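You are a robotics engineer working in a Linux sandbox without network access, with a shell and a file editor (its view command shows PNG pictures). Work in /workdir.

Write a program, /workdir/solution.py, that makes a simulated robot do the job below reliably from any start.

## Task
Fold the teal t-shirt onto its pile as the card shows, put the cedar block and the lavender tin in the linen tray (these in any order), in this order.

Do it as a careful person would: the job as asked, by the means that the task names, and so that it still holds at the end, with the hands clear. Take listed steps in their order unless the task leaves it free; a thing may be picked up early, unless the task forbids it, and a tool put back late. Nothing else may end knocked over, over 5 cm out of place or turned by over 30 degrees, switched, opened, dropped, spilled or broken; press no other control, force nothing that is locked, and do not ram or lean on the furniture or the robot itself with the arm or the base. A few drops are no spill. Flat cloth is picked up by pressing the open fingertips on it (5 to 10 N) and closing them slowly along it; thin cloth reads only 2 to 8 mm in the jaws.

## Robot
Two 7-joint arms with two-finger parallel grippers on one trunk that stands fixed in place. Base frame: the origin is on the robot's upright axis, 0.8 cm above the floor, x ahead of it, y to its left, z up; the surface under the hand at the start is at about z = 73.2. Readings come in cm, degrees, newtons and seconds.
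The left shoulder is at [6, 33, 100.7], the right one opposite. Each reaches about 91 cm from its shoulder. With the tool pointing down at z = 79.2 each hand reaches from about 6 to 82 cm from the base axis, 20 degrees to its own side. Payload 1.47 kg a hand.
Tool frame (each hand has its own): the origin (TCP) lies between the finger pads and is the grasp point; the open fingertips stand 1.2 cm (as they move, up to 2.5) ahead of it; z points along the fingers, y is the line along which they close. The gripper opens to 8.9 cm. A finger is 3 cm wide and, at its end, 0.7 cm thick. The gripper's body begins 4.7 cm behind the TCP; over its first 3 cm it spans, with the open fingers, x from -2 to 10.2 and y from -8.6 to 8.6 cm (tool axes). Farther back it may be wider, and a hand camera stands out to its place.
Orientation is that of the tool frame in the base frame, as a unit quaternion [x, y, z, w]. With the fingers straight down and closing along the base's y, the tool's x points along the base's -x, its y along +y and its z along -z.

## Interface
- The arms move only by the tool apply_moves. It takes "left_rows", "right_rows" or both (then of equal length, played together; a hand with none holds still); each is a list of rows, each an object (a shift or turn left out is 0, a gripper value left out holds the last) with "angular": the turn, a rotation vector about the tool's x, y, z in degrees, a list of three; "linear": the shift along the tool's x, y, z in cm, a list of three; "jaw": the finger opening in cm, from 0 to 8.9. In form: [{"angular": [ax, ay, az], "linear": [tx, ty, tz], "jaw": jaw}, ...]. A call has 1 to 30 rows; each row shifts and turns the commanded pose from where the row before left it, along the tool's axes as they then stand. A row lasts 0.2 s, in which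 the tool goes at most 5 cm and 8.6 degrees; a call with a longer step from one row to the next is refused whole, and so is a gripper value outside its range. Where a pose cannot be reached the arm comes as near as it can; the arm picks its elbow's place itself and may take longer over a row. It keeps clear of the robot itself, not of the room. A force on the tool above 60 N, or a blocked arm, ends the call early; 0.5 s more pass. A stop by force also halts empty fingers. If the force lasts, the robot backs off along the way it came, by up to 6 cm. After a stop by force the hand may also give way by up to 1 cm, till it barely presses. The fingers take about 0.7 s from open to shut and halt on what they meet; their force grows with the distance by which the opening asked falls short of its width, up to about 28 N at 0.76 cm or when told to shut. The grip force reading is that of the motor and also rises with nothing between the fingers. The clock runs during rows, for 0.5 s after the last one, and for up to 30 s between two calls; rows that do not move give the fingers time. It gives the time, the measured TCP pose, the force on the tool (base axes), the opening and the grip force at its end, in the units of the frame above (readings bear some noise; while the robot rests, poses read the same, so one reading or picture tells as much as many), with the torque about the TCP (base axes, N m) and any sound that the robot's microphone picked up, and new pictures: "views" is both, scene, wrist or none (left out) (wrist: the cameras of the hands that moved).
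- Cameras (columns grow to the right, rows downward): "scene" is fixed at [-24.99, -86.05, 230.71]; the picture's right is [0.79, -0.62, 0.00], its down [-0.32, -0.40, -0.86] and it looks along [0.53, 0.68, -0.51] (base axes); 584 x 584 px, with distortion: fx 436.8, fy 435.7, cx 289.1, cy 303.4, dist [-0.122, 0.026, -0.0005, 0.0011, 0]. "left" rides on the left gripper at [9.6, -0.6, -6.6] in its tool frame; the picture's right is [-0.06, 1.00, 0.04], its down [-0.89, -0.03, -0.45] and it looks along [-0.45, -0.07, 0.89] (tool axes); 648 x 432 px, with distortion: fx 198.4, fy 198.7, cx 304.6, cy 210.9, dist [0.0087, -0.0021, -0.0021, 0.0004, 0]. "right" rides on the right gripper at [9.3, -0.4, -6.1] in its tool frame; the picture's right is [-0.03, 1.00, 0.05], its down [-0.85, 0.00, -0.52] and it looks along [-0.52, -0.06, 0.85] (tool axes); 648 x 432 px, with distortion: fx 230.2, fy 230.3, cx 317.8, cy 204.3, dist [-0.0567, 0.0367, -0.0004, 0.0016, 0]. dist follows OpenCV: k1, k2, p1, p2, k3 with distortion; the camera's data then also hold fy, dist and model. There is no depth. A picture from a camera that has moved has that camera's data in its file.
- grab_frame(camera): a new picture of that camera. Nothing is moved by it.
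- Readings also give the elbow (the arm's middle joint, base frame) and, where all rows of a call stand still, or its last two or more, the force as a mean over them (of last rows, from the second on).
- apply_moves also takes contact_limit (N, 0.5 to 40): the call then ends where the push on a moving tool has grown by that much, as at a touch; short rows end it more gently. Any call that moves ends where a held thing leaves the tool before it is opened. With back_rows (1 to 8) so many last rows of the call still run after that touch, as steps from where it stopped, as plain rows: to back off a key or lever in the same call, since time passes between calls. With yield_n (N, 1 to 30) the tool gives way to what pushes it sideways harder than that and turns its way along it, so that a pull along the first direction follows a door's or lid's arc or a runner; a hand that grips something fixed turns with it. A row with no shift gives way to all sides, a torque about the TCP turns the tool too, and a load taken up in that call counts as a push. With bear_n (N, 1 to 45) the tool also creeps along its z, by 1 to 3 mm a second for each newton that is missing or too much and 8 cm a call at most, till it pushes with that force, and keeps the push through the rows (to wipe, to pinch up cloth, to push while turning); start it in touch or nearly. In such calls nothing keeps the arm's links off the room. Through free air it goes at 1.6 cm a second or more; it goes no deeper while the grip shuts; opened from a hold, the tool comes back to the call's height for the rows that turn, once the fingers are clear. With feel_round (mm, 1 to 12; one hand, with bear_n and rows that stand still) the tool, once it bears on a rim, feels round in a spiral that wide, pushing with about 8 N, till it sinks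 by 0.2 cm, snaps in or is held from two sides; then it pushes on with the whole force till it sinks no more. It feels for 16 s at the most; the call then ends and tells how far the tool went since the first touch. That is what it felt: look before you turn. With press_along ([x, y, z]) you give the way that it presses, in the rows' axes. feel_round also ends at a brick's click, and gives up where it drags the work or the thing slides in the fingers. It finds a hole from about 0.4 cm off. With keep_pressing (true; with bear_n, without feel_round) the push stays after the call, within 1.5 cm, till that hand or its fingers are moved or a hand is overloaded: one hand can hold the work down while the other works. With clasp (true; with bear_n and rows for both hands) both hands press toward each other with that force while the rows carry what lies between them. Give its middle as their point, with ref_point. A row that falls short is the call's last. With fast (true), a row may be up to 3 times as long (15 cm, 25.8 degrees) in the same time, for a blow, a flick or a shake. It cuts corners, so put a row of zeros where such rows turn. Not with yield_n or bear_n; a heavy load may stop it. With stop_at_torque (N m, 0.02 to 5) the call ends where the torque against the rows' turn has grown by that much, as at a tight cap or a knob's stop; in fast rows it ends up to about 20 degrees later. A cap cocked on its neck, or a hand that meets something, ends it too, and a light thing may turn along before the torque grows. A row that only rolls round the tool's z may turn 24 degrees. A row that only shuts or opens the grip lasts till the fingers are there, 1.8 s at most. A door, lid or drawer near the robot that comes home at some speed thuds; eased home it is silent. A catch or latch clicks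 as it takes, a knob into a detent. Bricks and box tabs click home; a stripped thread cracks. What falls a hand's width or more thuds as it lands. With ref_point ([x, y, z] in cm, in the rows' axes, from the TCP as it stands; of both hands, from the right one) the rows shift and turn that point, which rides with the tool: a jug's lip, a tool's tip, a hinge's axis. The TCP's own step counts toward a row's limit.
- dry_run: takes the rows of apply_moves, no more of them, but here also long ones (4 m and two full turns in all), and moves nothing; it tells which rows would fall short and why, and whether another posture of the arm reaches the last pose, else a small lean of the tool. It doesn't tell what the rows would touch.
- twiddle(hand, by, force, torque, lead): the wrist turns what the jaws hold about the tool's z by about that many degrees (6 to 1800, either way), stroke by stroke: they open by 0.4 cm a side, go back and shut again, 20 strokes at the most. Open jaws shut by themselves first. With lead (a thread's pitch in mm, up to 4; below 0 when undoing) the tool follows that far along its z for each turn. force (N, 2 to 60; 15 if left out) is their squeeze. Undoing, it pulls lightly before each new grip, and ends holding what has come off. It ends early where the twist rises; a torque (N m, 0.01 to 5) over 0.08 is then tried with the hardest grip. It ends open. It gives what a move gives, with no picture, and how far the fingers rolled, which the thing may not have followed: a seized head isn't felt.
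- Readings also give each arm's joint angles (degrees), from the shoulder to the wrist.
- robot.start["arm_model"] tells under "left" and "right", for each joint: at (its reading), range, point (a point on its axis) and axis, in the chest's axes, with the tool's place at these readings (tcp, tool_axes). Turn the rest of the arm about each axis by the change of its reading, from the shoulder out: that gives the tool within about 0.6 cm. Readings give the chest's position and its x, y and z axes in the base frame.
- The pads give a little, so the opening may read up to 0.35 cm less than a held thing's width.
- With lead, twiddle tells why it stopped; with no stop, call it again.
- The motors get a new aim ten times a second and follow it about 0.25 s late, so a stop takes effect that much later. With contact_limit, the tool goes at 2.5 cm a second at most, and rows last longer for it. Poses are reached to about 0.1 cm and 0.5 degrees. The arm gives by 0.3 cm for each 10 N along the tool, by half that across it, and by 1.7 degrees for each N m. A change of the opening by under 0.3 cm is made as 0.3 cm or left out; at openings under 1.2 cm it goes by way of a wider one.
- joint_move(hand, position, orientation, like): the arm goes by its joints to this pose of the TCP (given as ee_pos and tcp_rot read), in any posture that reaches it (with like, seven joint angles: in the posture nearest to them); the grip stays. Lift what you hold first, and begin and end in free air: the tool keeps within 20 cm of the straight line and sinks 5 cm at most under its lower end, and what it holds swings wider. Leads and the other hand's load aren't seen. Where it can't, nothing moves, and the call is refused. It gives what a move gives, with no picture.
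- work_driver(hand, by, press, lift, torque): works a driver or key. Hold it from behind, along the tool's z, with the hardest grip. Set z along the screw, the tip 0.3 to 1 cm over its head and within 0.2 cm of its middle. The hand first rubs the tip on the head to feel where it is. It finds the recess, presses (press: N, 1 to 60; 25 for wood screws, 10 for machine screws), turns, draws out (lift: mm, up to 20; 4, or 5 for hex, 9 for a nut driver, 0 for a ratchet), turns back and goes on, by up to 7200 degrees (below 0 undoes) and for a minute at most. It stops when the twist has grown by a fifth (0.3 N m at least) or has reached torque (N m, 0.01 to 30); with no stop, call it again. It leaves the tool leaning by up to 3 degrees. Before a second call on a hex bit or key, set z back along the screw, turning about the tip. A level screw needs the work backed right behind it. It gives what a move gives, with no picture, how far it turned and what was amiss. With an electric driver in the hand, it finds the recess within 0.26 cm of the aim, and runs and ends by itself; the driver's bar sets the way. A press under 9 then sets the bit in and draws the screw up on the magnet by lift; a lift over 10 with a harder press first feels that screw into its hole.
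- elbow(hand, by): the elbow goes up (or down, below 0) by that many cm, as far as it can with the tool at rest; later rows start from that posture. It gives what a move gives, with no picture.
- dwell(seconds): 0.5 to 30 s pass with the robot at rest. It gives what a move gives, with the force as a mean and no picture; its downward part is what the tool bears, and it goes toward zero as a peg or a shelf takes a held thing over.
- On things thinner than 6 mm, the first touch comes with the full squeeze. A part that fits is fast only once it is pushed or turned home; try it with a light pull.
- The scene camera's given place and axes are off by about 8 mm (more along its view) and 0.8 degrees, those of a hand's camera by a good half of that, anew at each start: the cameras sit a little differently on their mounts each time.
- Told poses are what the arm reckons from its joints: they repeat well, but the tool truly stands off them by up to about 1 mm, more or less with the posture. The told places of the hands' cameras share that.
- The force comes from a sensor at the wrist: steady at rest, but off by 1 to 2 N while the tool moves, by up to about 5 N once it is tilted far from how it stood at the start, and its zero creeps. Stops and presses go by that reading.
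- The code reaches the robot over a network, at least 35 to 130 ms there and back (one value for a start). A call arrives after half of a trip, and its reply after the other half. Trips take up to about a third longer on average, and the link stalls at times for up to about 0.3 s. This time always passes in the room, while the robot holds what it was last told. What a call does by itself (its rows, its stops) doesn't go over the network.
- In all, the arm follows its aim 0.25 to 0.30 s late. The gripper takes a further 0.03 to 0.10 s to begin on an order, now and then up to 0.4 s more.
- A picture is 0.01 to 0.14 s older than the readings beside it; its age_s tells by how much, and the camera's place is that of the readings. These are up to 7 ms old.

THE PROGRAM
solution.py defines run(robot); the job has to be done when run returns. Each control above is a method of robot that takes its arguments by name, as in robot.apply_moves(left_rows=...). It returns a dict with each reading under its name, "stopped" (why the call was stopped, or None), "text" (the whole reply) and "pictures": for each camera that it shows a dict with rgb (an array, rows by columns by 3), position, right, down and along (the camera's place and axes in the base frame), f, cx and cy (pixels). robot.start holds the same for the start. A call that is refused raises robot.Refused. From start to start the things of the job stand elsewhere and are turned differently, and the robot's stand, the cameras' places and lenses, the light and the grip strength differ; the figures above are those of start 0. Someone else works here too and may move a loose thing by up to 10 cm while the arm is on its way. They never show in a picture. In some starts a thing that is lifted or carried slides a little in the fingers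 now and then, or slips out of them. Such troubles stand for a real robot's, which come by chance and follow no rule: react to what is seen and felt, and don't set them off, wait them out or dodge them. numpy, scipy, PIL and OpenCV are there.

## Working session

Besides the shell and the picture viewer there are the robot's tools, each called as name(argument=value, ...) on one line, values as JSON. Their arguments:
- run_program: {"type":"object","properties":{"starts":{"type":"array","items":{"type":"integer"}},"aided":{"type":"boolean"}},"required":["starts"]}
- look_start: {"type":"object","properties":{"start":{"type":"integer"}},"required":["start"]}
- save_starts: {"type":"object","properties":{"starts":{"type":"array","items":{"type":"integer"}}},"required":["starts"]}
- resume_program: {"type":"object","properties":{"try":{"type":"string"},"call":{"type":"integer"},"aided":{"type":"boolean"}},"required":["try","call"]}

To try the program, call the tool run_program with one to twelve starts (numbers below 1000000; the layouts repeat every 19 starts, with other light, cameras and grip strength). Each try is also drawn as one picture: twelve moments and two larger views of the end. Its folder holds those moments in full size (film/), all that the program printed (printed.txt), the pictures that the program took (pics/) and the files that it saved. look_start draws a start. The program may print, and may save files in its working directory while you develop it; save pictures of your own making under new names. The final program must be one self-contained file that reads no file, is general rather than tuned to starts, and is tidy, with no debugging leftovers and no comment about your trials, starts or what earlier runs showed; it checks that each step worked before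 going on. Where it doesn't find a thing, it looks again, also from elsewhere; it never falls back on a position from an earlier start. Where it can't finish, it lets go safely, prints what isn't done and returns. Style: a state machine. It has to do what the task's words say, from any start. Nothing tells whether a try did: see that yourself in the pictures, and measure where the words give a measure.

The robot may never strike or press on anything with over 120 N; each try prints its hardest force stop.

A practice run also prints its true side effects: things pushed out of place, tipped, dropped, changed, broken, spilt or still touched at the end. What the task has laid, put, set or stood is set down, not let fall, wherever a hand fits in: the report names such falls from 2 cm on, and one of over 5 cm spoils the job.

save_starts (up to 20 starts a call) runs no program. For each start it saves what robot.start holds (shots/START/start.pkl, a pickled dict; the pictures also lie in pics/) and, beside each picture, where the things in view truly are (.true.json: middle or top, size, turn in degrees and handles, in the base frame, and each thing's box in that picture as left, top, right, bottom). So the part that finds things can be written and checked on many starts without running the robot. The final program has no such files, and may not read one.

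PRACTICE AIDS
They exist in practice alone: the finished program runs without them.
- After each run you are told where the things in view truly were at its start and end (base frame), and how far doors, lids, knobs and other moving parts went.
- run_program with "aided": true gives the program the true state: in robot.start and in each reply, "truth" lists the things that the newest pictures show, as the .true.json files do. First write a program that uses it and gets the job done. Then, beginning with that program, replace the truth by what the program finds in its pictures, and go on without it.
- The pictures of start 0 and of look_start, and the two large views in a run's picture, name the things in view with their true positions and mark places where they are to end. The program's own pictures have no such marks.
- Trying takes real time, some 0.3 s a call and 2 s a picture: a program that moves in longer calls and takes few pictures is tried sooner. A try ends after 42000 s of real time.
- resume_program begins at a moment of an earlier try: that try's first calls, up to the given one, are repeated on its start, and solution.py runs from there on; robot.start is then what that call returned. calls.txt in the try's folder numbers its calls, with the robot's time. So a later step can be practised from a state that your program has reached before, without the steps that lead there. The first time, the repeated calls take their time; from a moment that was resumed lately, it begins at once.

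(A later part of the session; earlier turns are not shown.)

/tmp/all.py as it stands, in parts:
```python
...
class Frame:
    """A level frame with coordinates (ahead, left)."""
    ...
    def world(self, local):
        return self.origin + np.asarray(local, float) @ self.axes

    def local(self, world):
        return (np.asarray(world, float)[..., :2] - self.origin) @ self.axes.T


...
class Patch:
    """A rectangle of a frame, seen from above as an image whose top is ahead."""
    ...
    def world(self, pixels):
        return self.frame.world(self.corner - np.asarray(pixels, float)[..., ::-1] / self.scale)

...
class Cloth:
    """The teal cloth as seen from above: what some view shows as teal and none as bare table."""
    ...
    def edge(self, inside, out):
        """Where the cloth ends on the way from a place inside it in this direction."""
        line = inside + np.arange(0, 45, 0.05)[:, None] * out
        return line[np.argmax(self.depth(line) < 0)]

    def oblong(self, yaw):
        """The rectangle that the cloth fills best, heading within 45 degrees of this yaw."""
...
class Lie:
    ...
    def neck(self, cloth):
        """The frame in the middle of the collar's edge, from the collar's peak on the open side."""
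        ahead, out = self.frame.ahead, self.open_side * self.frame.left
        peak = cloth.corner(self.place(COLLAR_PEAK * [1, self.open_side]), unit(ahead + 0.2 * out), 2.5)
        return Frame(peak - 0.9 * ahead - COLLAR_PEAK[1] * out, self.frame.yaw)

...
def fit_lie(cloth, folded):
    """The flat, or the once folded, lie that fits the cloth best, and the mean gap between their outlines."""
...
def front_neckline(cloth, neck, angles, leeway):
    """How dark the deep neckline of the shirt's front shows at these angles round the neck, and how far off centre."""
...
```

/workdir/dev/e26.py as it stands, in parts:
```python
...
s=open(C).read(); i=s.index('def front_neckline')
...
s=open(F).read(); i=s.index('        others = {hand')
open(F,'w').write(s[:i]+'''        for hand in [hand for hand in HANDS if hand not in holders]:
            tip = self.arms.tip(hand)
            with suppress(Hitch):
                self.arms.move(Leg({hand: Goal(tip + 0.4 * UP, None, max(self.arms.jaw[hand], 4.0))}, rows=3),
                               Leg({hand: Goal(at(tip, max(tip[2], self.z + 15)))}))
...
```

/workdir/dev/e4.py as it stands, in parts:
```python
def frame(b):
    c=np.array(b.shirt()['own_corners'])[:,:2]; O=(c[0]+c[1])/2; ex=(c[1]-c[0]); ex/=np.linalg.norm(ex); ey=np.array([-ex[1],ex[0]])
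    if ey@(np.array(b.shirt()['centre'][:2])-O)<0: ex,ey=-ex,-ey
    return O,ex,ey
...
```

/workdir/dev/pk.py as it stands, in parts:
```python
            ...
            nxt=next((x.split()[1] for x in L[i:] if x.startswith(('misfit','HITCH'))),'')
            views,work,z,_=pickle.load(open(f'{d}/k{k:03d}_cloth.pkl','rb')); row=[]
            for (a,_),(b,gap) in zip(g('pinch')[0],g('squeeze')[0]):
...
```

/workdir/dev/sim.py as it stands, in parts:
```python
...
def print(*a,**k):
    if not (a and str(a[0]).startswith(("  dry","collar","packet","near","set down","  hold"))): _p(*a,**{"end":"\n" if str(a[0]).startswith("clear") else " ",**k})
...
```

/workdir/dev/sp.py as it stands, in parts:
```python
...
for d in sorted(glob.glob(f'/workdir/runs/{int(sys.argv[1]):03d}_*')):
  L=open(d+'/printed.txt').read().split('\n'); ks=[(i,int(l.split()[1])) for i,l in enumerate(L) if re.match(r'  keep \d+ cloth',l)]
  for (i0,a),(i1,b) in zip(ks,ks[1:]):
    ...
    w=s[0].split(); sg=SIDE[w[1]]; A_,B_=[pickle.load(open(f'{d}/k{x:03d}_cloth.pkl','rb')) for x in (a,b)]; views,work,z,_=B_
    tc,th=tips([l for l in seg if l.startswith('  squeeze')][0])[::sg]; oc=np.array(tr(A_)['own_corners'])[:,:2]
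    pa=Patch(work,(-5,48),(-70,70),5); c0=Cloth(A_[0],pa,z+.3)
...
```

View /workdir/view/a.png

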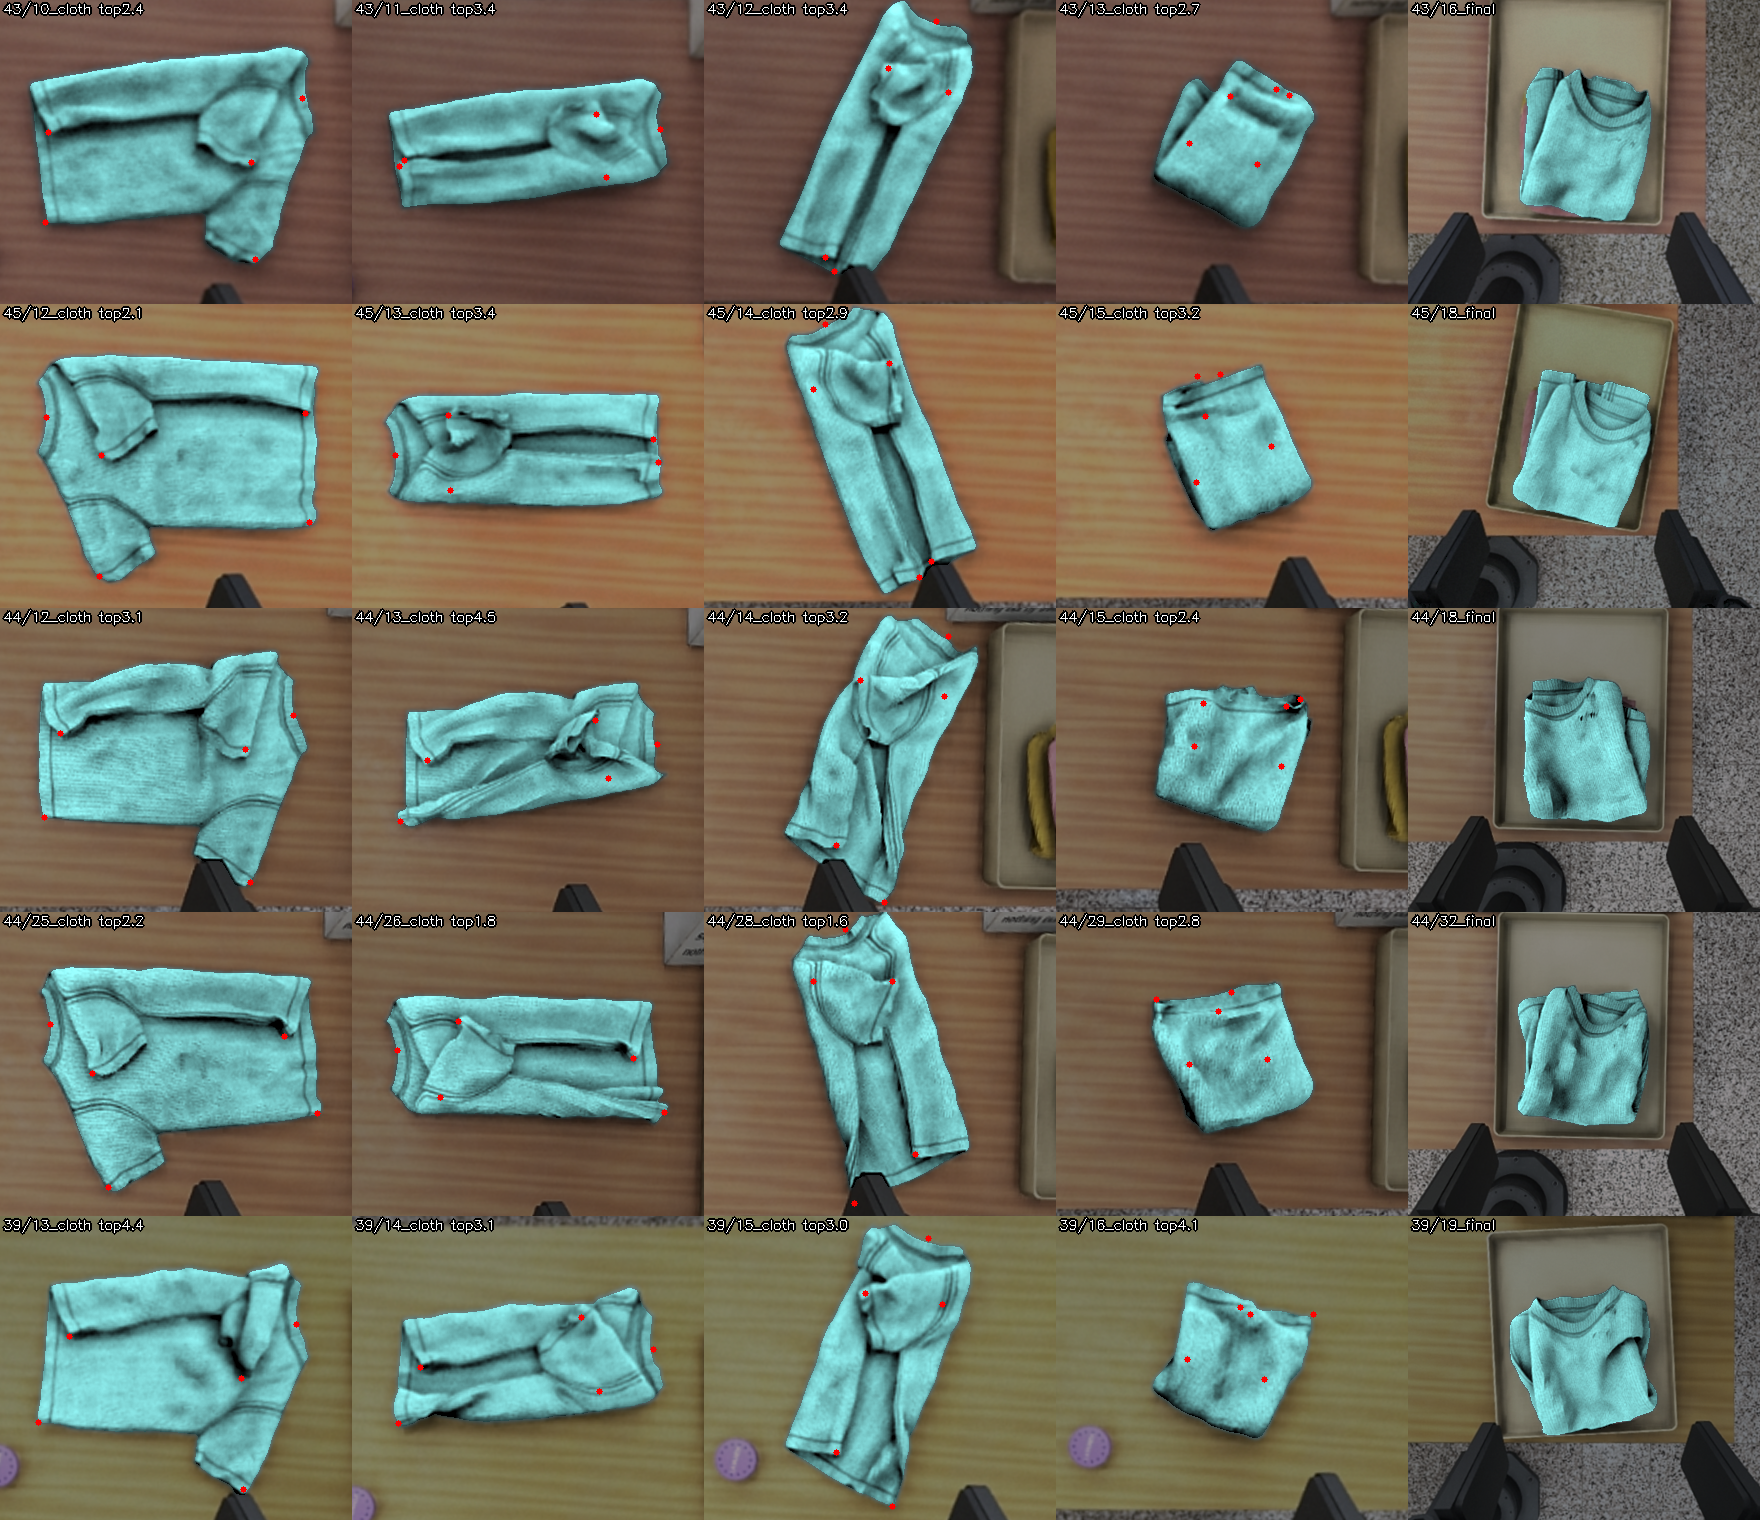

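```bash
cd /workdir/dev; cat sp.py; cat lib.py | head -40; cat > hf.py <<'EOF'
"""hf.py RUNS: hem folds against the truth"""
from kv import *
import re
print('                 yaw   hem@  | neck0 l  neck1 a l | hemc0 l l   hemc1 a a l l | w_hem w_col off | after')
for r in sys.argv[1:]:
  for d in sorted(glob.glob(f'/workdir/runs/{int(r):03d}_*')):
    L=open(d+'/printed.txt').read().split('\n'); last=None
    for i,l in enumerate(L):
        m=re.match(r'\s+keep (\d+) cloth',l)
        if m: last=int(m[1])
        if l.startswith('STATE fold_hem'):
            nx=[int(m[1]) for m in (re.match(r'\s+keep (\d+) cloth',x) for x in L[i:]) if m]
            if not nx: continue
            out=[]
            for k in last,nx[0]:
                views,work,z,tr=pickle.load(open(f'{d}/k{k:03d}_cloth.pkl','rb')); t=[t for t in tr or [] if 'teal' in t['name']]
                out.append((Cloth(views,Patch(work,(-5,48),(-70,70),5),z+.3),t and t[0]))
            (c0,t0),(c1,t1)=out
            if not(t0 and t1): continue
            fr,(long,wide),_=c0.oblong(work.yaw); s=Frame(fr.world([-long/2,0]),fr.yaw)
            sides=np.array([[s.local(c0.edge(s.world([a,0]),sd*s.left))[1] for sd in(1,-1)] for a in(3,long/2,long-5)])
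            f=lambda p:s.local(np.array(p))
            h0=f(t0['own_corners'][:2]); h1=f(t1['own_corners'][:2]); n0=f(t0['neck']); n1=f(t1['neck']); o=c1.oblong(s.yaw)
            cr=s.local(c1.edge(o.frame.origin,-s.ahead))[0]
            print(f"{r}/{d.split('start')[1]:4s} yaw{s.yaw:5.0f} {s.origin} neck {n0} d{n1-n0}  hem dl{(h1-h0)[:,1]} a{h1[:,0]-n1[0]} w{sides[:,0]-sides[:,1]} mid{sides.mean(1)} -> {o.size} dyaw{o.frame.yaw-s.yaw:.0f} crease-neck {n1[0]-cr:.1f}")
EOF
python3 hf.py 21 22 23 26
```

```text
"""sp.py RUN: a line a spread"""
from kv import *
import re
def tr(k): return [t for t in k[3] if 'teal' in t['name']][0]
def tips(l): return [np.array(m.split(),float)[:2] for m in re.findall(r'\| [lr] \[([^\]]*)\]',l)]
rows=[]
for d in sorted(glob.glob(f'/workdir/runs/{int(sys.argv[1]):03d}_*')):
  L=open(d+'/printed.txt').read().split('\n'); ks=[(i,int(l.split()[1])) for i,l in enumerate(L) if re.match(r'  keep \d+ cloth',l)]
  for (i0,a),(i1,b) in zip(ks,ks[1:]):
    seg=L[i0:i1]; s=[l for l in seg if l.startswith('spread')]
    if not s or any('HITCH' in l for l in seg): continue
    w=s[0].split(); sg=SIDE[w[1]]; A_,B_=[pickle.load(open(f'{d}/k{x:03d}_cloth.pkl','rb')) for x in (a,b)]; views,work,z,_=B_
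    tc,th=tips([l for l in seg if l.startswith('  squeeze')][0])[::sg]; oc=np.array(tr(A_)['own_corners'])[:,:2]
    pa=Patch(work,(-5,48),(-70,70),5); c0=Cloth(A_[0],pa,z+.3)
    u=unit(tc-th); v=np.array([-u[1],u[0]]); v*=np.sign(v@(th-c0.middle)); al=u*np.cos(.31)-v*np.sin(.31); out=v*np.cos(.31)+u*np.sin(.31)
    hc=min(oc[:2],key=lambda p:length(p-th)); cc=min(oc[2:],key=lambda p:length(p-tc))
    cl=Cloth(views,pa,z+.3); lie,m=fit_lie(cl,True)
    if m>.5: continue
    t=tr(B_); o=work.local(np.array(t['own_corners'])); nk=work.local(t['neck']); hem=o[:2][np.argsort(o[:2,0])]; cuff=o[2:][np.argsort(o[2:,0])]; c=float(w[3])
    side=-np.sign(lie.normal[1]); bump=cl.corner(lie.place(np.array([35.3,4.6*side])),unit(lie.frame.ahead+float(os.environ.get('K',.2))*side*lie.frame.left),2.5)
    e=lambda l,d=1:work.local(cl.edge(work.world([c,l*sg]),d*work.ahead))[0]-c
    kind='re' if abs(int(w[5]))<40 else 'flip' if int(w[5])*sg<0 else 'non'
    rows.append((kind,f"{d[-2:]}/{b}{w[1][0]} m{m:.2f}",[(th-hc)@al,(hc-th)@out,(cc-tc)@al,(cc-tc)@out,length(tc-th),nk[0]-c,work.local(bump)[0]+4.4-nk[0],e(9),e(-13),hem[0,0]-c,hem[1,0]-c,cuff[1,0]-c,hem[0,1]*sg,hem[1,1]*sg,nk[1]*sg]))
print(' '*20,*[f'{x:>5}' for x in 'hAl hIn cAl cIn len neck err crC crH hemN hemF cuffF lN lF lNk'.split()])
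for k in 'flip','non','re':
    for r in rows:
        if r[0]==k: print(f'{k:4} {r[1]:15}',*[f'{x:5.1f}' for x in r[2]])
    if any(r[0]==k for r in rows): print(f'{"mean":20}',*[f'{x:5.1f}' for x in np.mean([r[2] for r in rows if r[0]==k],0)])
import json,glob,sys
open('/tmp/all.py','w').write(''.join(open(f).read() for f in sorted(glob.glob('/workdir/src/[a-y]_*.py')))); exec(compile(open('/tmp/all.py').read(),'/tmp/all.py','exec'))
import __main__
for k,v in list(globals().items()):
    if isinstance(v,type): setattr(__main__,k,v)
def save(n,im): im=np.clip(im,0,255).astype(np.uint8); cv2.imwrite(f'/workdir/view/{n}.png',np.ascontiguousarray(im[...,::-1]) if im.ndim==3 else im)
def grid(ims,c):
    h=max(i.shape[0] for i in ims);w=max(i.shape[1] for i in ims)
    ims=[np.pad(i,((0,h-i.shape[0]),(0,w-i.shape[1]),(0,0))) for i in ims]
    ims+= [np.zeros_like(ims[0])]*(-len(ims)%c)
    return np.vstack([np.hstack(ims[i:i+c]) for i in range(0,len(ims),c)])
def u8(im): return np.ascontiguousarray(np.clip(im,0,255).astype(np.uint8))
def label(im,t):
    im=u8(im); cv2.putText(im,str(t),(3,13),0,.45,(0,0,0),3); cv2.putText(im,str(t),(3,13),0,.45,(255,255,255),1); return im
def poly(im,patch,pts,c=(255,0,0),closed=True): cv2.polylines(im,[np.round(patch.pixels(pts)*16).astype(np.int32)],closed,c,1,cv2.LINE_AA,4)
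def rect(fr,size): return fr.world(np.array([[1,1],[1,-1],[-1,-1],[-1,1]])*np.asarray(size)/2)
                 yaw   hem@  | neck0 l  neck1 a l | hemc0 l l   hemc1 a a l l | w_hem w_col off | after
21/106  yaw   16 [52.6 -6.1] neck [34.4 -0.4] d[-12.1   1.5]  hem dl[0.8 0.1] a[4.1 3.1] w[13.7 13.5 13.2] mid[-0.1  0.4  0.3] -> [18.5 14.6] dyaw-4 crease-neck 14.6
21/11   yaw  -20 [53.1  1.2] neck [34.2 -0.7] d[-12.1  -1.8]  hem dl[ 0.2 -1.2] a[2.7 4.3] w[15.  13.7 14.2] mid[-0.1 -0.7 -0.6] -> [18.2 16.1] dyaw5 crease-neck 14.2
21/125  yaw   16 [52.5 -5.8] neck [34.6 -0.5] d[-11.8   1.3]  hem dl[ 1.1 -0.2] a[4.2 3.4] w[13.7 13.3 13.2] mid[-0.1 -0.2 -0. ] -> [19.  14.9] dyaw-4 crease-neck 14.7
21/144  yaw   16 [52.5 -5.7] neck [34.1 -1.2] d[-11.8   1.5]  hem dl[1.  0.5] a[3.6 3.4] w[12.9 13.5 13.1] mid[-0.4  0.3  0.2] -> [18.2 14.3] dyaw-3 crease-neck 14.7
21/163  yaw   17 [52.5 -6.2] neck [34.9  0.6] d[-11.9   0.9]  hem dl[0.2 0.9] a[0.6 2.6] w[15.  14.1 15. ] mid[-0.2  0.5  0.2] -> [17.8 15.7] dyaw-2 crease-neck 15.1
21/182  yaw   17 [52.2 -6. ] neck [34.9 -0.3] d[-12.2   0.4]  hem dl[0.1 0.6] a[2.7 3.2] w[15.  14.4 14.8] mid[-0.1  0.2  0.1] -> [18.  15.3] dyaw0 crease-neck 14.7
21/220  yaw   18 [51.5 -6.2] neck [34.7 -0. ] d[-11.8   0.2]  hem dl[1.  0.6] a[3.1 1.6] w[14.6 14.2 14.6] mid[-0.3  0.3  0.2] -> [18.2 15. ] dyaw-6 crease-neck 15.3
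21/30   yaw  -20 [52.7  1.1] neck [34.5  1.1] d[-11.6  -0.7]  hem dl[-1.6  0.2] a[3.7 1.2] w[12.6 14.2 15. ] mid[ 0.4  0.1 -0.1] -> [18.8 15.4] dyaw2 crease-neck 14.7
21/49   yaw  -20 [53.4  0.7] neck [34.3  0.2] d[-12.   -0.5]  hem dl[ 0.4 -0.5] a[3.1 2.7] w[14.6 13.8 15.1] mid[-0.  -0.3 -0.2] -> [17.8 15.3] dyaw-0 crease-neck 14.8
21/68   yaw  -22 [52.8  0.9] neck [34.   0.4] d[-11.6  -1.6]  hem dl[-0.2 -0.8] a[2.7 2.1] w[14.1 14.2 14.8] mid[ 0.1 -0.2  0.1] -> [17.9 15.3] dyaw-2 crease-neck 15.4
21/87   yaw   18 [53.2 -5.6] neck [33.7 -2. ] d[-11.4   2.5]  hem dl[1.3 0.1] a[3.3 3.4] w[12.8 12.8 13. ] mid[-0.1  0.2  0.1] -> [18.9 14.9] dyaw-4 crease-neck 14.7
22/14   yaw   20 [51.2 -5.8] neck [33.8 -1. ] d[-11.5  -0.5]  hem dl[0.6 1.7] a[3.2 2.8] w[16.1 15.1 15.4] mid[-0.2  0.4 -0. ] -> [17.8 16.9] dyaw-2 crease-neck 14.2
22/2    yaw  -19 [53.9  5.5] neck [34.2  0.4] d[-11.3  -1.7]  hem dl[-1.5 -0.9] a[2.6 1.9] w[16.1 15.  15.5] mid[ 0.  -0.4 -0.2] -> [17.8 16.5] dyaw2 crease-neck 15.1
22/6    yaw   24 [57.1  1.1] neck [33.5 -1.6] d[-11.9  -0.2]  hem dl[0.4 1.3] a[4.7 3.5] w[14.9 14.8 15.7] mid[-0.   0.3 -0. ] -> [18.7 16.3] dyaw2 crease-neck 14.1
23/0    yaw  -17 [51.2  6. ] neck [34.  -0.7] d[-11.8  -1.9]  hem dl[-1.1 -0.6] a[4.1 1.8] w[13.8 13.7 14.3] mid[ 0.5 -0.3 -0.3] -> [18.4 15.2] dyaw6 crease-neck 14.7
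23/2    yaw  -20 [54.   6.1] neck [33.8 -1.4] d[-11.5  -0.5]  hem dl[-0.6 -0. ] a[2.7 2.1] w[13.9 14.5 13.4] mid[-0.2  0.   0. ] -> [17.9 15.7] dyaw-0 crease-neck 14.6
26/38   yaw  -18 [52.8  6.2] neck [33.4 -0.3] d[-11.6   0. ]  hem dl[-0.7  0.7] a[2.7 2.5] w[12.3 13.5 13.3] mid[ 0.  -0.1 -0.1] -> [18.1 14.8] dyaw2 crease-neck 14.5
26/39   yaw  -23 [55.9 -0.4] neck [32.9 -0.5] d[-11.7  -0.2]  hem dl[-0.2 -0.4] a[2.7 0.4] w[15.6 15.3 14.6] mid[-0.1  0.3 -0.1] -> [17.4 17.2] dyaw-2 crease-neck 14.8
26/39   yaw   22 [52.8 -7.2] neck [34.2  1.7] d[-11.2   0.5]  hem dl[ 0.1 -0. ] a[0.1 2.3] w[13.5 14.6 13.6] mid[ 0.8 -0.1  0.3] -> [17.5 16.3] dyaw-0 crease-neck 15.4
26/40   yaw   17 [53.5 -6.1] neck [33.2  0.3] d[-11.6   0.9]  hem dl[ 1.  -0.1] a[2.4 2.4] w[13.9 13.6 13.1] mid[-0.   0.   0.1] -> [17.8 14.6] dyaw2 crease-neck 14.8
26/41   yaw   20 [54.6  3.2] neck [34.7  1.8] d[-11.2  -0.8]  hem dl[1.  0.8] a[-1.4  2.7] w[15.4 14.8 14.8] mid[0.1 0.1 0.3] -> [17.8 17.3] dyaw-2 crease-neck 15.5
26/42   yaw  -16 [52.8  6.2] neck [34.1 -0.6] d[-11.7  -0.2]  hem dl[-0.8 -0.2] a[3.8 2.3] w[12.7 14.  14.3] mid[ 0.7 -0.1  0.2] -> [19.  14.6] dyaw-0 crease-neck 14.7
26/43   yaw  -18 [55.  8.] neck [34.3 -0.2] d[-11.8   4. ]  hem dl[-1.5 -1.4] a[3.1 3.2] w[12.7 13.8 13.2] mid[ 0.1  0.1 -0.3] -> [18.7 16.4] dyaw-6 crease-neck 14.3
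26/44   yaw  -15 [55.7  6.6] neck [34.1 -2.7] d[-11.1  -1.5]  hem dl[1.9 4.9] a[ 1.5 -3.5] w[13.  14.3 13.7] mid[-1.3  0.7 -0.4] -> [17.5 18.3] dyaw8 crease-neck 16.1
26/44   yaw   22 [57.4  0.4] neck [33.2 -0.2] d[-11.4   0.8]  hem dl[-0.7 -0.4] a[1.8 3.6] w[15.8 15.1 14.8] mid[ 0.1 -0.2  0.2] -> [17.8 17. ] dyaw0 crease-neck 14.5
26/45   yaw   20 [52.8 -6.8] neck [34.   0.9] d[-12.1   1.8]  hem dl[0.  0.6] a[4.2 5.1] w[13.6 13.8 13.7] mid[-0.2  0.2 -0. ] -> [18.2 14.7] dyaw-3 crease-neck 13.6
26/46   yaw  -16 [51.4  6.5] neck [34.1 -0.4] d[-11.1   1.1]  hem dl[-0.  -0.6] a[0.1 0.7] w[16.9 14.9 14.4] mid[ 0.2  0.2 -0.1] -> [17.  17.2] dyaw-2 crease-neck 16.2
26/47   yaw   18 [53.6 -6.1] neck [33.2  0.4] d[-11.5  -0.2]  hem dl[-0.   0.6] a[2.4 2.8] w[15.5 14.5 14.2] mid[ 0.  -0.1 -0. ] -> [17.7 15.6] dyaw0 crease-neck 14.7
26/48   yaw   16 [52.6 -6.3] neck [34.3  1. ] d[-11.7   2.6]  hem dl[0.1 1.2] a[2.3 4.1] w[15.4 15.2 14.7] mid[-0.1  0.1 -0.1] -> [18.4 16.3] dyaw-2 crease-neck 15.0
26/48   yaw  -22 [54.4  5.2] neck [33.8  0.5] d[-11.6  -0.2]  hem dl[-0.2 -0.7] a[2.9 1.5] w[12.7 14.8 15. ] mid[ 0.3  0.2 -0.1] -> [17.2 15.2] dyaw0 crease-neck 14.5
26/50   yaw  -20 [51.4  6.8] neck [34.9 -2.9] d[-11.6  -3. ]  hem dl[2.3 6.8] a[ 4.8 -7. ] w[10.8 14.6 15.7] mid[-1.9  0.6 -0.4] -> [18.9 20.6] dyaw20 crease-neck 14.6
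```

```bash
cd /workdir/dev; cat > fd.py <<'EOF'
"""fd.py RUNS: collect accepted-shape lays with face labels"""
from kv import *
import re
out=[]
for r in sys.argv[1:]:
  for d in sorted(glob.glob(f'/workdir/runs/{int(r):03d}_*')):
    L=open(d+'/printed.txt').read().split('\n'); last=None
    for l in L:
        m=re.match(r'\s+keep (\d+) cloth',l)
        if m: last=int(m[1])
        if re.match('NOTE [UD] ',l):
            views,work,z,tr=pickle.load(open(f'{d}/k{last:03d}_cloth.pkl','rb')); t=[t for t in tr or [] if 'teal' in t['name']]
            if not t: continue
            cl=Cloth(views,Patch(work,(-5,48),(-70,70),5),z+.3); lie,mis=fit_lie(cl,True); oc=work.local(np.array(t[0]['own_corners']))
            lab=int(np.sign(oc[0,0]-oc[1,0])*lie.open_side)
            dk,_=front_neckline(cl,lie.neck(cl),lie.open_side*np.linspace(32,70,18),(1,1))
            out.append((f"{r}_{d.split('start')[1]}/{last}",lab,dk,mis,lie))
pickle.dump(out,open('/tmp/fd.pkl','wb'))
for lab in 1,-1: print(lab,[f'{o[0]}:{o[2]:.3f}' for o in sorted(out,key=lambda o:o[2]) if o[1]==lab])
EOF
python3 fd.py 24 25 26; grep -B12 -A6 "Hitch in pick" ../runs/026_start42/printed.txt ../runs/026_start48/printed.txt -h | cut -c1-170
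```

```text
1 ['26_39/26:0.000', '26_40/20:0.000', '26_42/12:0.000', '26_44/12:0.000', '26_47/11:0.000', '26_47/13:0.000', '26_43/10:0.001', '26_45/24:0.002', '26_38/12:0.003', '26_46/15:0.003', '26_46/13:0.006', '26_45/26:0.006', '26_41/26:0.006', '26_48/12:0.007', '26_50/17:0.007', '26_45/12:0.007', '26_44/25:0.009', '26_43/22:0.009', '26_39/13:0.011', '26_41/24:0.011', '26_48/24:0.013', '26_41/12:0.018', '26_50/26:0.025']
-1 ['26_40/21:0.046', '26_45/27:0.053', '26_41/11:0.090', '26_39/25:0.103', '26_47/12:0.104', '26_45/25:0.116', '26_42/11:0.142', '26_46/14:0.146', '26_38/11:0.150', '26_50/16:0.154']
stowed {}
  look n6 dt2.0 t298 r3423 | l [41.9 33.8 92.5] F0 8.84 q[ 17 -42 -20 163 -31  30  27] | r [ 46.8 -35.4  96.5] F1 8.87 q[-26 -34  22 152  26  33 -23] 
  keep 22 down
STATE pick t 298.5
  pick n1 dt0.9 t299 r3424 | l [42.  33.8 92.5] F0 8.84 q[ 17 -42 -21 163 -31  30  27] | r [ 46.7 -35.5  96.5] F1 8.87 q[-26 -34  21 152  26  33 -23] 
  look n6 dt1.9 t301 r3426 | l [55.5 34.3 80.6] F1 8.84 q[ 32  18 -35 121  15  44 -11] | r [ 46.7 -35.5  96.5] F1 8.87 q[-26 -34  21 152  26  33 -23] 
  keep 23 near
near left [55.2 34.5] 0 [5.8 5.8] ([55.3, 34.5, 74.7], 20.0)
  pick n1 dt1.0 t302 r3428 | l [55.1 34.6 77.4] F1 8.87 q[ 30  22 -33 122  18  40 -12] | r [ 46.7 -35.5  96.5] F1 8.87 q[-26 -34  21 152  26  33 -23] 
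  pick n7 dt2.0 t304 r3430 | l [55.2 34.5 73.9] F1 8.84 q[ 29  27 -31 122  23  36 -16] | r [ 46.7 -35.5  96.5] F1 8.87 q[-26 -34  21 152  26  33 -23] 
  pick n6 dt3.0 t307 r3434 | l [55.2 34.4 73.9] F1 0.0 q[ 29  27 -31 122  23  36 -16] | r [ 46.7 -35.5  96.5] F1 8.87 q[-26 -34  21 152  26  33 -23] 
  bring n3 dt1.3 t309 r3435 | l [55.1 34.6 77.8] F1 0.0 q[ 32  22 -34 122  18  40 -13] | r [ 46.7 -35.5  96.5] F1 8.87 q[-26 -34  21 152  26  33 -23] 
Hitch in pick: the lavender tin is not in the fingers
  recover n6 dt1.8 t310 r3437 | l [55.  34.6 88.6] F0 4.0 q[ 35   9 -38 117   6  55  -4] | r [ 46.7 -35.5  96.5] F1 8.87 q[-26 -34  21 152  26  33 -23] 
  recover n4 dt1.4 t312 r3438 | l [55.1 34.6 88.6] F1 4.0 q[ 35   9 -38 117   6  55  -4] | r [ 46.7 -35.5  96.5] F1 8.87 q[-26 -34  21 152  26  33 -23] 
STATE take_stock t 311.8
  look n6 dt1.8 t314 r3440 | l [46.7 44.6 96.4] F0 8.87 q[ 21 -35 -39 149 -25  32   0] | r [ 64.1 -26.3  92.5] F1 8.87 q[-36   9  43 122 -17  22  14] 
  keep 24 down
stowed {}
--
  set_down n19 dt3.4 t529 r6105 | l [64.3  3.5 73.4] F0 4.52 q[24 50  3 77 -2 52 39] | r [ 46.7 -38.8  96. ] F0 8.88 q[-23 -31  13 151  21  31 -25] STOP stopped in row 14
set down at 0.36
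  set_down n10 dt2.9 t532 r6109 | l [64.2  3.5 88.1] F0 6.31 q[24 40  3 70 -2 70 39] | r [ 46.7 -38.8  96. ] F0 8.88 q[-23 -31  13 151  21  31 -25] 
STATE pick t 531.8
  pick n10 dt3.4 t535 r6111 | l [46.6 41.  95.9] F0 8.88 q[  6 -31 -19 152  -7  29  -7] | r [ 46.7 -38.8  96. ] F1 8.88 q[-23 -31  13 151  21  31 -25] 
  look n11 dt3.6 t539 r6114 | l [46.6 41.1 95.9] F0 8.88 q[  6 -31 -19 152  -7  29  -7] | r [58.1 -0.4 80. ] F0 8.88 q[ 11  27  16 119 -49   3  40] 
  keep 36 near
near right [64.6  3.8] 0 [4.9 4.9] ([64.6, 3.8, 74.1], 14.0)
  pick n2 dt2.0 t541 r6117 | l [46.6 41.  95.9] F0 8.88 q[  6 -31 -19 152  -7  29  -7] | r [63.7  3.3 76.8] F1 7.69 q[ 13  41  16 102 -47   8  36] 
  pick n7 dt2.0 t543 r6119 | l [46.6 41.  95.9] F0 8.88 q[  6 -31 -19 152  -7  29  -7] | r [63.7  3.1 73.4] F0 7.69 q[ 17  45  11 100 -49   4  39] 
  pick n6 dt3.0 t546 r6122 | l [46.6 41.1 95.9] F0 8.88 q[  6 -31 -19 152  -7  29  -7] | r [63.8  3.2 73.4] F0 0.0 q[ 17  45  11 100 -49   4  39] 
  bring n3 dt1.3 t547 r6123 | l [46.6 41.  95.9] F0 8.88 q[  6 -31 -19 152  -7  29  -7] | r [63.7  3.3 77.3] F1 0.0 q[ 13  40  16 102 -46   8  35] 
Hitch in pick: the lavender tin is not in the fingers
  recover n4 dt2.2 t549 r6125 | l [46.5 41.1 95.9] F0 8.88 q[  6 -31 -19 152  -7  29  -7] | r [63.7  3.3 77.3] F0 0.0 q[ 13  40  16 102 -46   8  35] 
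  recover n6 dt1.8 t551 r6127 | l [46.6 41.1 95.9] F0 8.88 q[  6 -31 -19 152  -7  29  -7] | r [63.6  3.3 88. ] F0 4.0 q[  4  30  30 103 -34  20  24] 
STATE take_stock t 551.1
  look n10 dt2.6 t554 r6129 | l [46.8 41.2 95.9] F1 8.88 q[  6 -31 -19 152  -8  29  -7] | r [ 57.5 -34.5  92.1] F1 8.88 q[-23  -5  21 137  -1  18   6] 
  keep 37 down
stowed {}
```

```bash
cd /workdir/dev; grep -h "^near\|^STATE pass\|^STATE stow\|^Hitch\|^set down\|^stowed" ../runs/026_start{42,48,38,39,47}/printed.txt | cut -c1-170
```

```text
stowed {}
near left [55.2 34.5] 0 [5.8 5.8] ([55.3, 34.5, 74.7], 20.0)
Hitch in pick: the lavender tin is not in the fingers
stowed {}
near right [51.3 25.6] 0 [5.1 5.1] ([51.2, 25.6, 74.7], 22.0)
STATE stow t 328.9
set down at -0.03
stowed {'lavender tin': (array([-3.5, -4.5]), array([5.6, 5.6]))}
near left [54.3 44.1] 132 [7.2 3.8] ([54.3, 44.0, 74.6], -49.0)
STATE pass_on t 361.4
set down at 0.3
near right [62.5  4. ] 14 [7.4 3.9] ([62.8, 4.3, 74.6], 14.0)
STATE stow t 385.7
set down at 0.37
stowed {'lavender tin': (array([-3.5, -4.5]), array([5.5, 5.5])), 'cedar block': (array([-3.9,  4.7]), array([7.1, 3.6]))}
Hitch in spread: a pinch took no cloth
stowed {}
near left [62.9 26.7] 0 [5.9 5.9] ([63.2, 26.9, 74.1], -3.0)
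STATE pass_on t 523.0
set down at 0.36
near right [64.6  3.8] 0 [4.9 4.9] ([64.6, 3.8, 74.1], 14.0)
Hitch in pick: the lavender tin is not in the fingers
stowed {}
near right [69.2 -0.9] 0 [4.9 4.9] ([69.1, -0.8, 74.1], 20.0)
STATE stow t 569.1
set down at 0.42
stowed {'lavender tin': (array([-3.3, -4.7]), array([5.4, 5.4]))}
near left [63.4 38.1] 90 [7.2 3.6] ([63.5, 38.3, 74.0], -95.0)
STATE pass_on t 594.8
set down at 0.9
near right [64.   3.5] 12 [6.7 3.7] ([64.3, 3.7, 74.0], -168.0)
STATE stow t 619.0
set down at 0.37
stowed {'lavender tin': (array([-3.4, -4.7]), array([5.4, 5.4])), 'cedar block': (array([-4.4,  4.3]), array([6.4, 3.6]))}
stowed {}
near left [60.8 32.8] 0 [6.4 6.4] ([60.8, 32.9, 74.3], -24.0)
STATE pass_on t 318.5
set down at 0.37
near right [62.9  4. ] 0 [5.7 5.7] ([62.8, 4.1, 74.3], -12.0)
STATE stow t 342.1
set down at 0.38
stowed {'lavender tin': (array([-4.1, -4.5]), array([6., 6.]))}
near left [55.3 48.2] 66 [6.5 3.3] ([55.1, 48.0, 74.2], -113.0)
STATE pass_on t 368.0
set down at 0.36
near right [62.   3.7] 12 [6.7 3.8] ([62.4, 4.0, 74.2], -167.0)
STATE stow t 392.4
set down at 0.32
stowed {'lavender tin': (array([-4.1, -4.5]), array([6.1, 6.1])), 'cedar block': (array([-4.2,  4.4]), array([6.3, 3.3]))}
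stowed {}
near right [59.8 12. ] 0 [5.5 5.5] ([59.7, 11.7, 76.1], -18.0)
STATE stow t 569.5
set down at 0.45
stowed {'lavender tin': (array([-3.7, -4.4]), array([5.9, 5.9]))}
near left [59.  25.5] 87 [6.  3.1] ([59.1, 25.7, 75.9], -95.0)
STATE pass_on t 596.4
set down at 0.83
near right [64.3  2.3] 11 [6.3 3.5] ([64.5, 2.3, 75.9], 11.0)
STATE stow t 619.3
set down at 0.38
stowed {'lavender tin': (array([-3.8, -4.3]), array([5.9, 5.9])), 'cedar block': (array([-4.1,  4.6]), array([5.9, 3. ]))}
stowed {}
near left [62.9 23.7] 0 [5.9 5.9] ([63.1, 23.9, 75.6], 19.0)
STATE pass_on t 336.4
set down at 0.32
near right [64.   3.9] 0 [5.2 5.2] ([64.0, 3.9, 75.6], 40.0)
STATE stow t 358.8
set down at 0.23
stowed {'lavender tin': (array([-3.9, -4.7]), array([5.6, 5.6]))}
near left [60.5 39.3] 108 [6.6 3.4] ([60.5, 39.5, 75.5], -72.0)
STATE pass_on t 385.8
set down at 0.3
near right [63.7  3.8] 11 [6.2 3.4] ([64.0, 3.9, 75.5], 13.0)
STATE stow t 409.5
set down at 0.4
stowed {'lavender tin': (array([-3.9, -4.7]), array([5.5, 5.5])), 'cedar block': (array([-4.1,  4.6]), array([6.3, 3.3]))}
```

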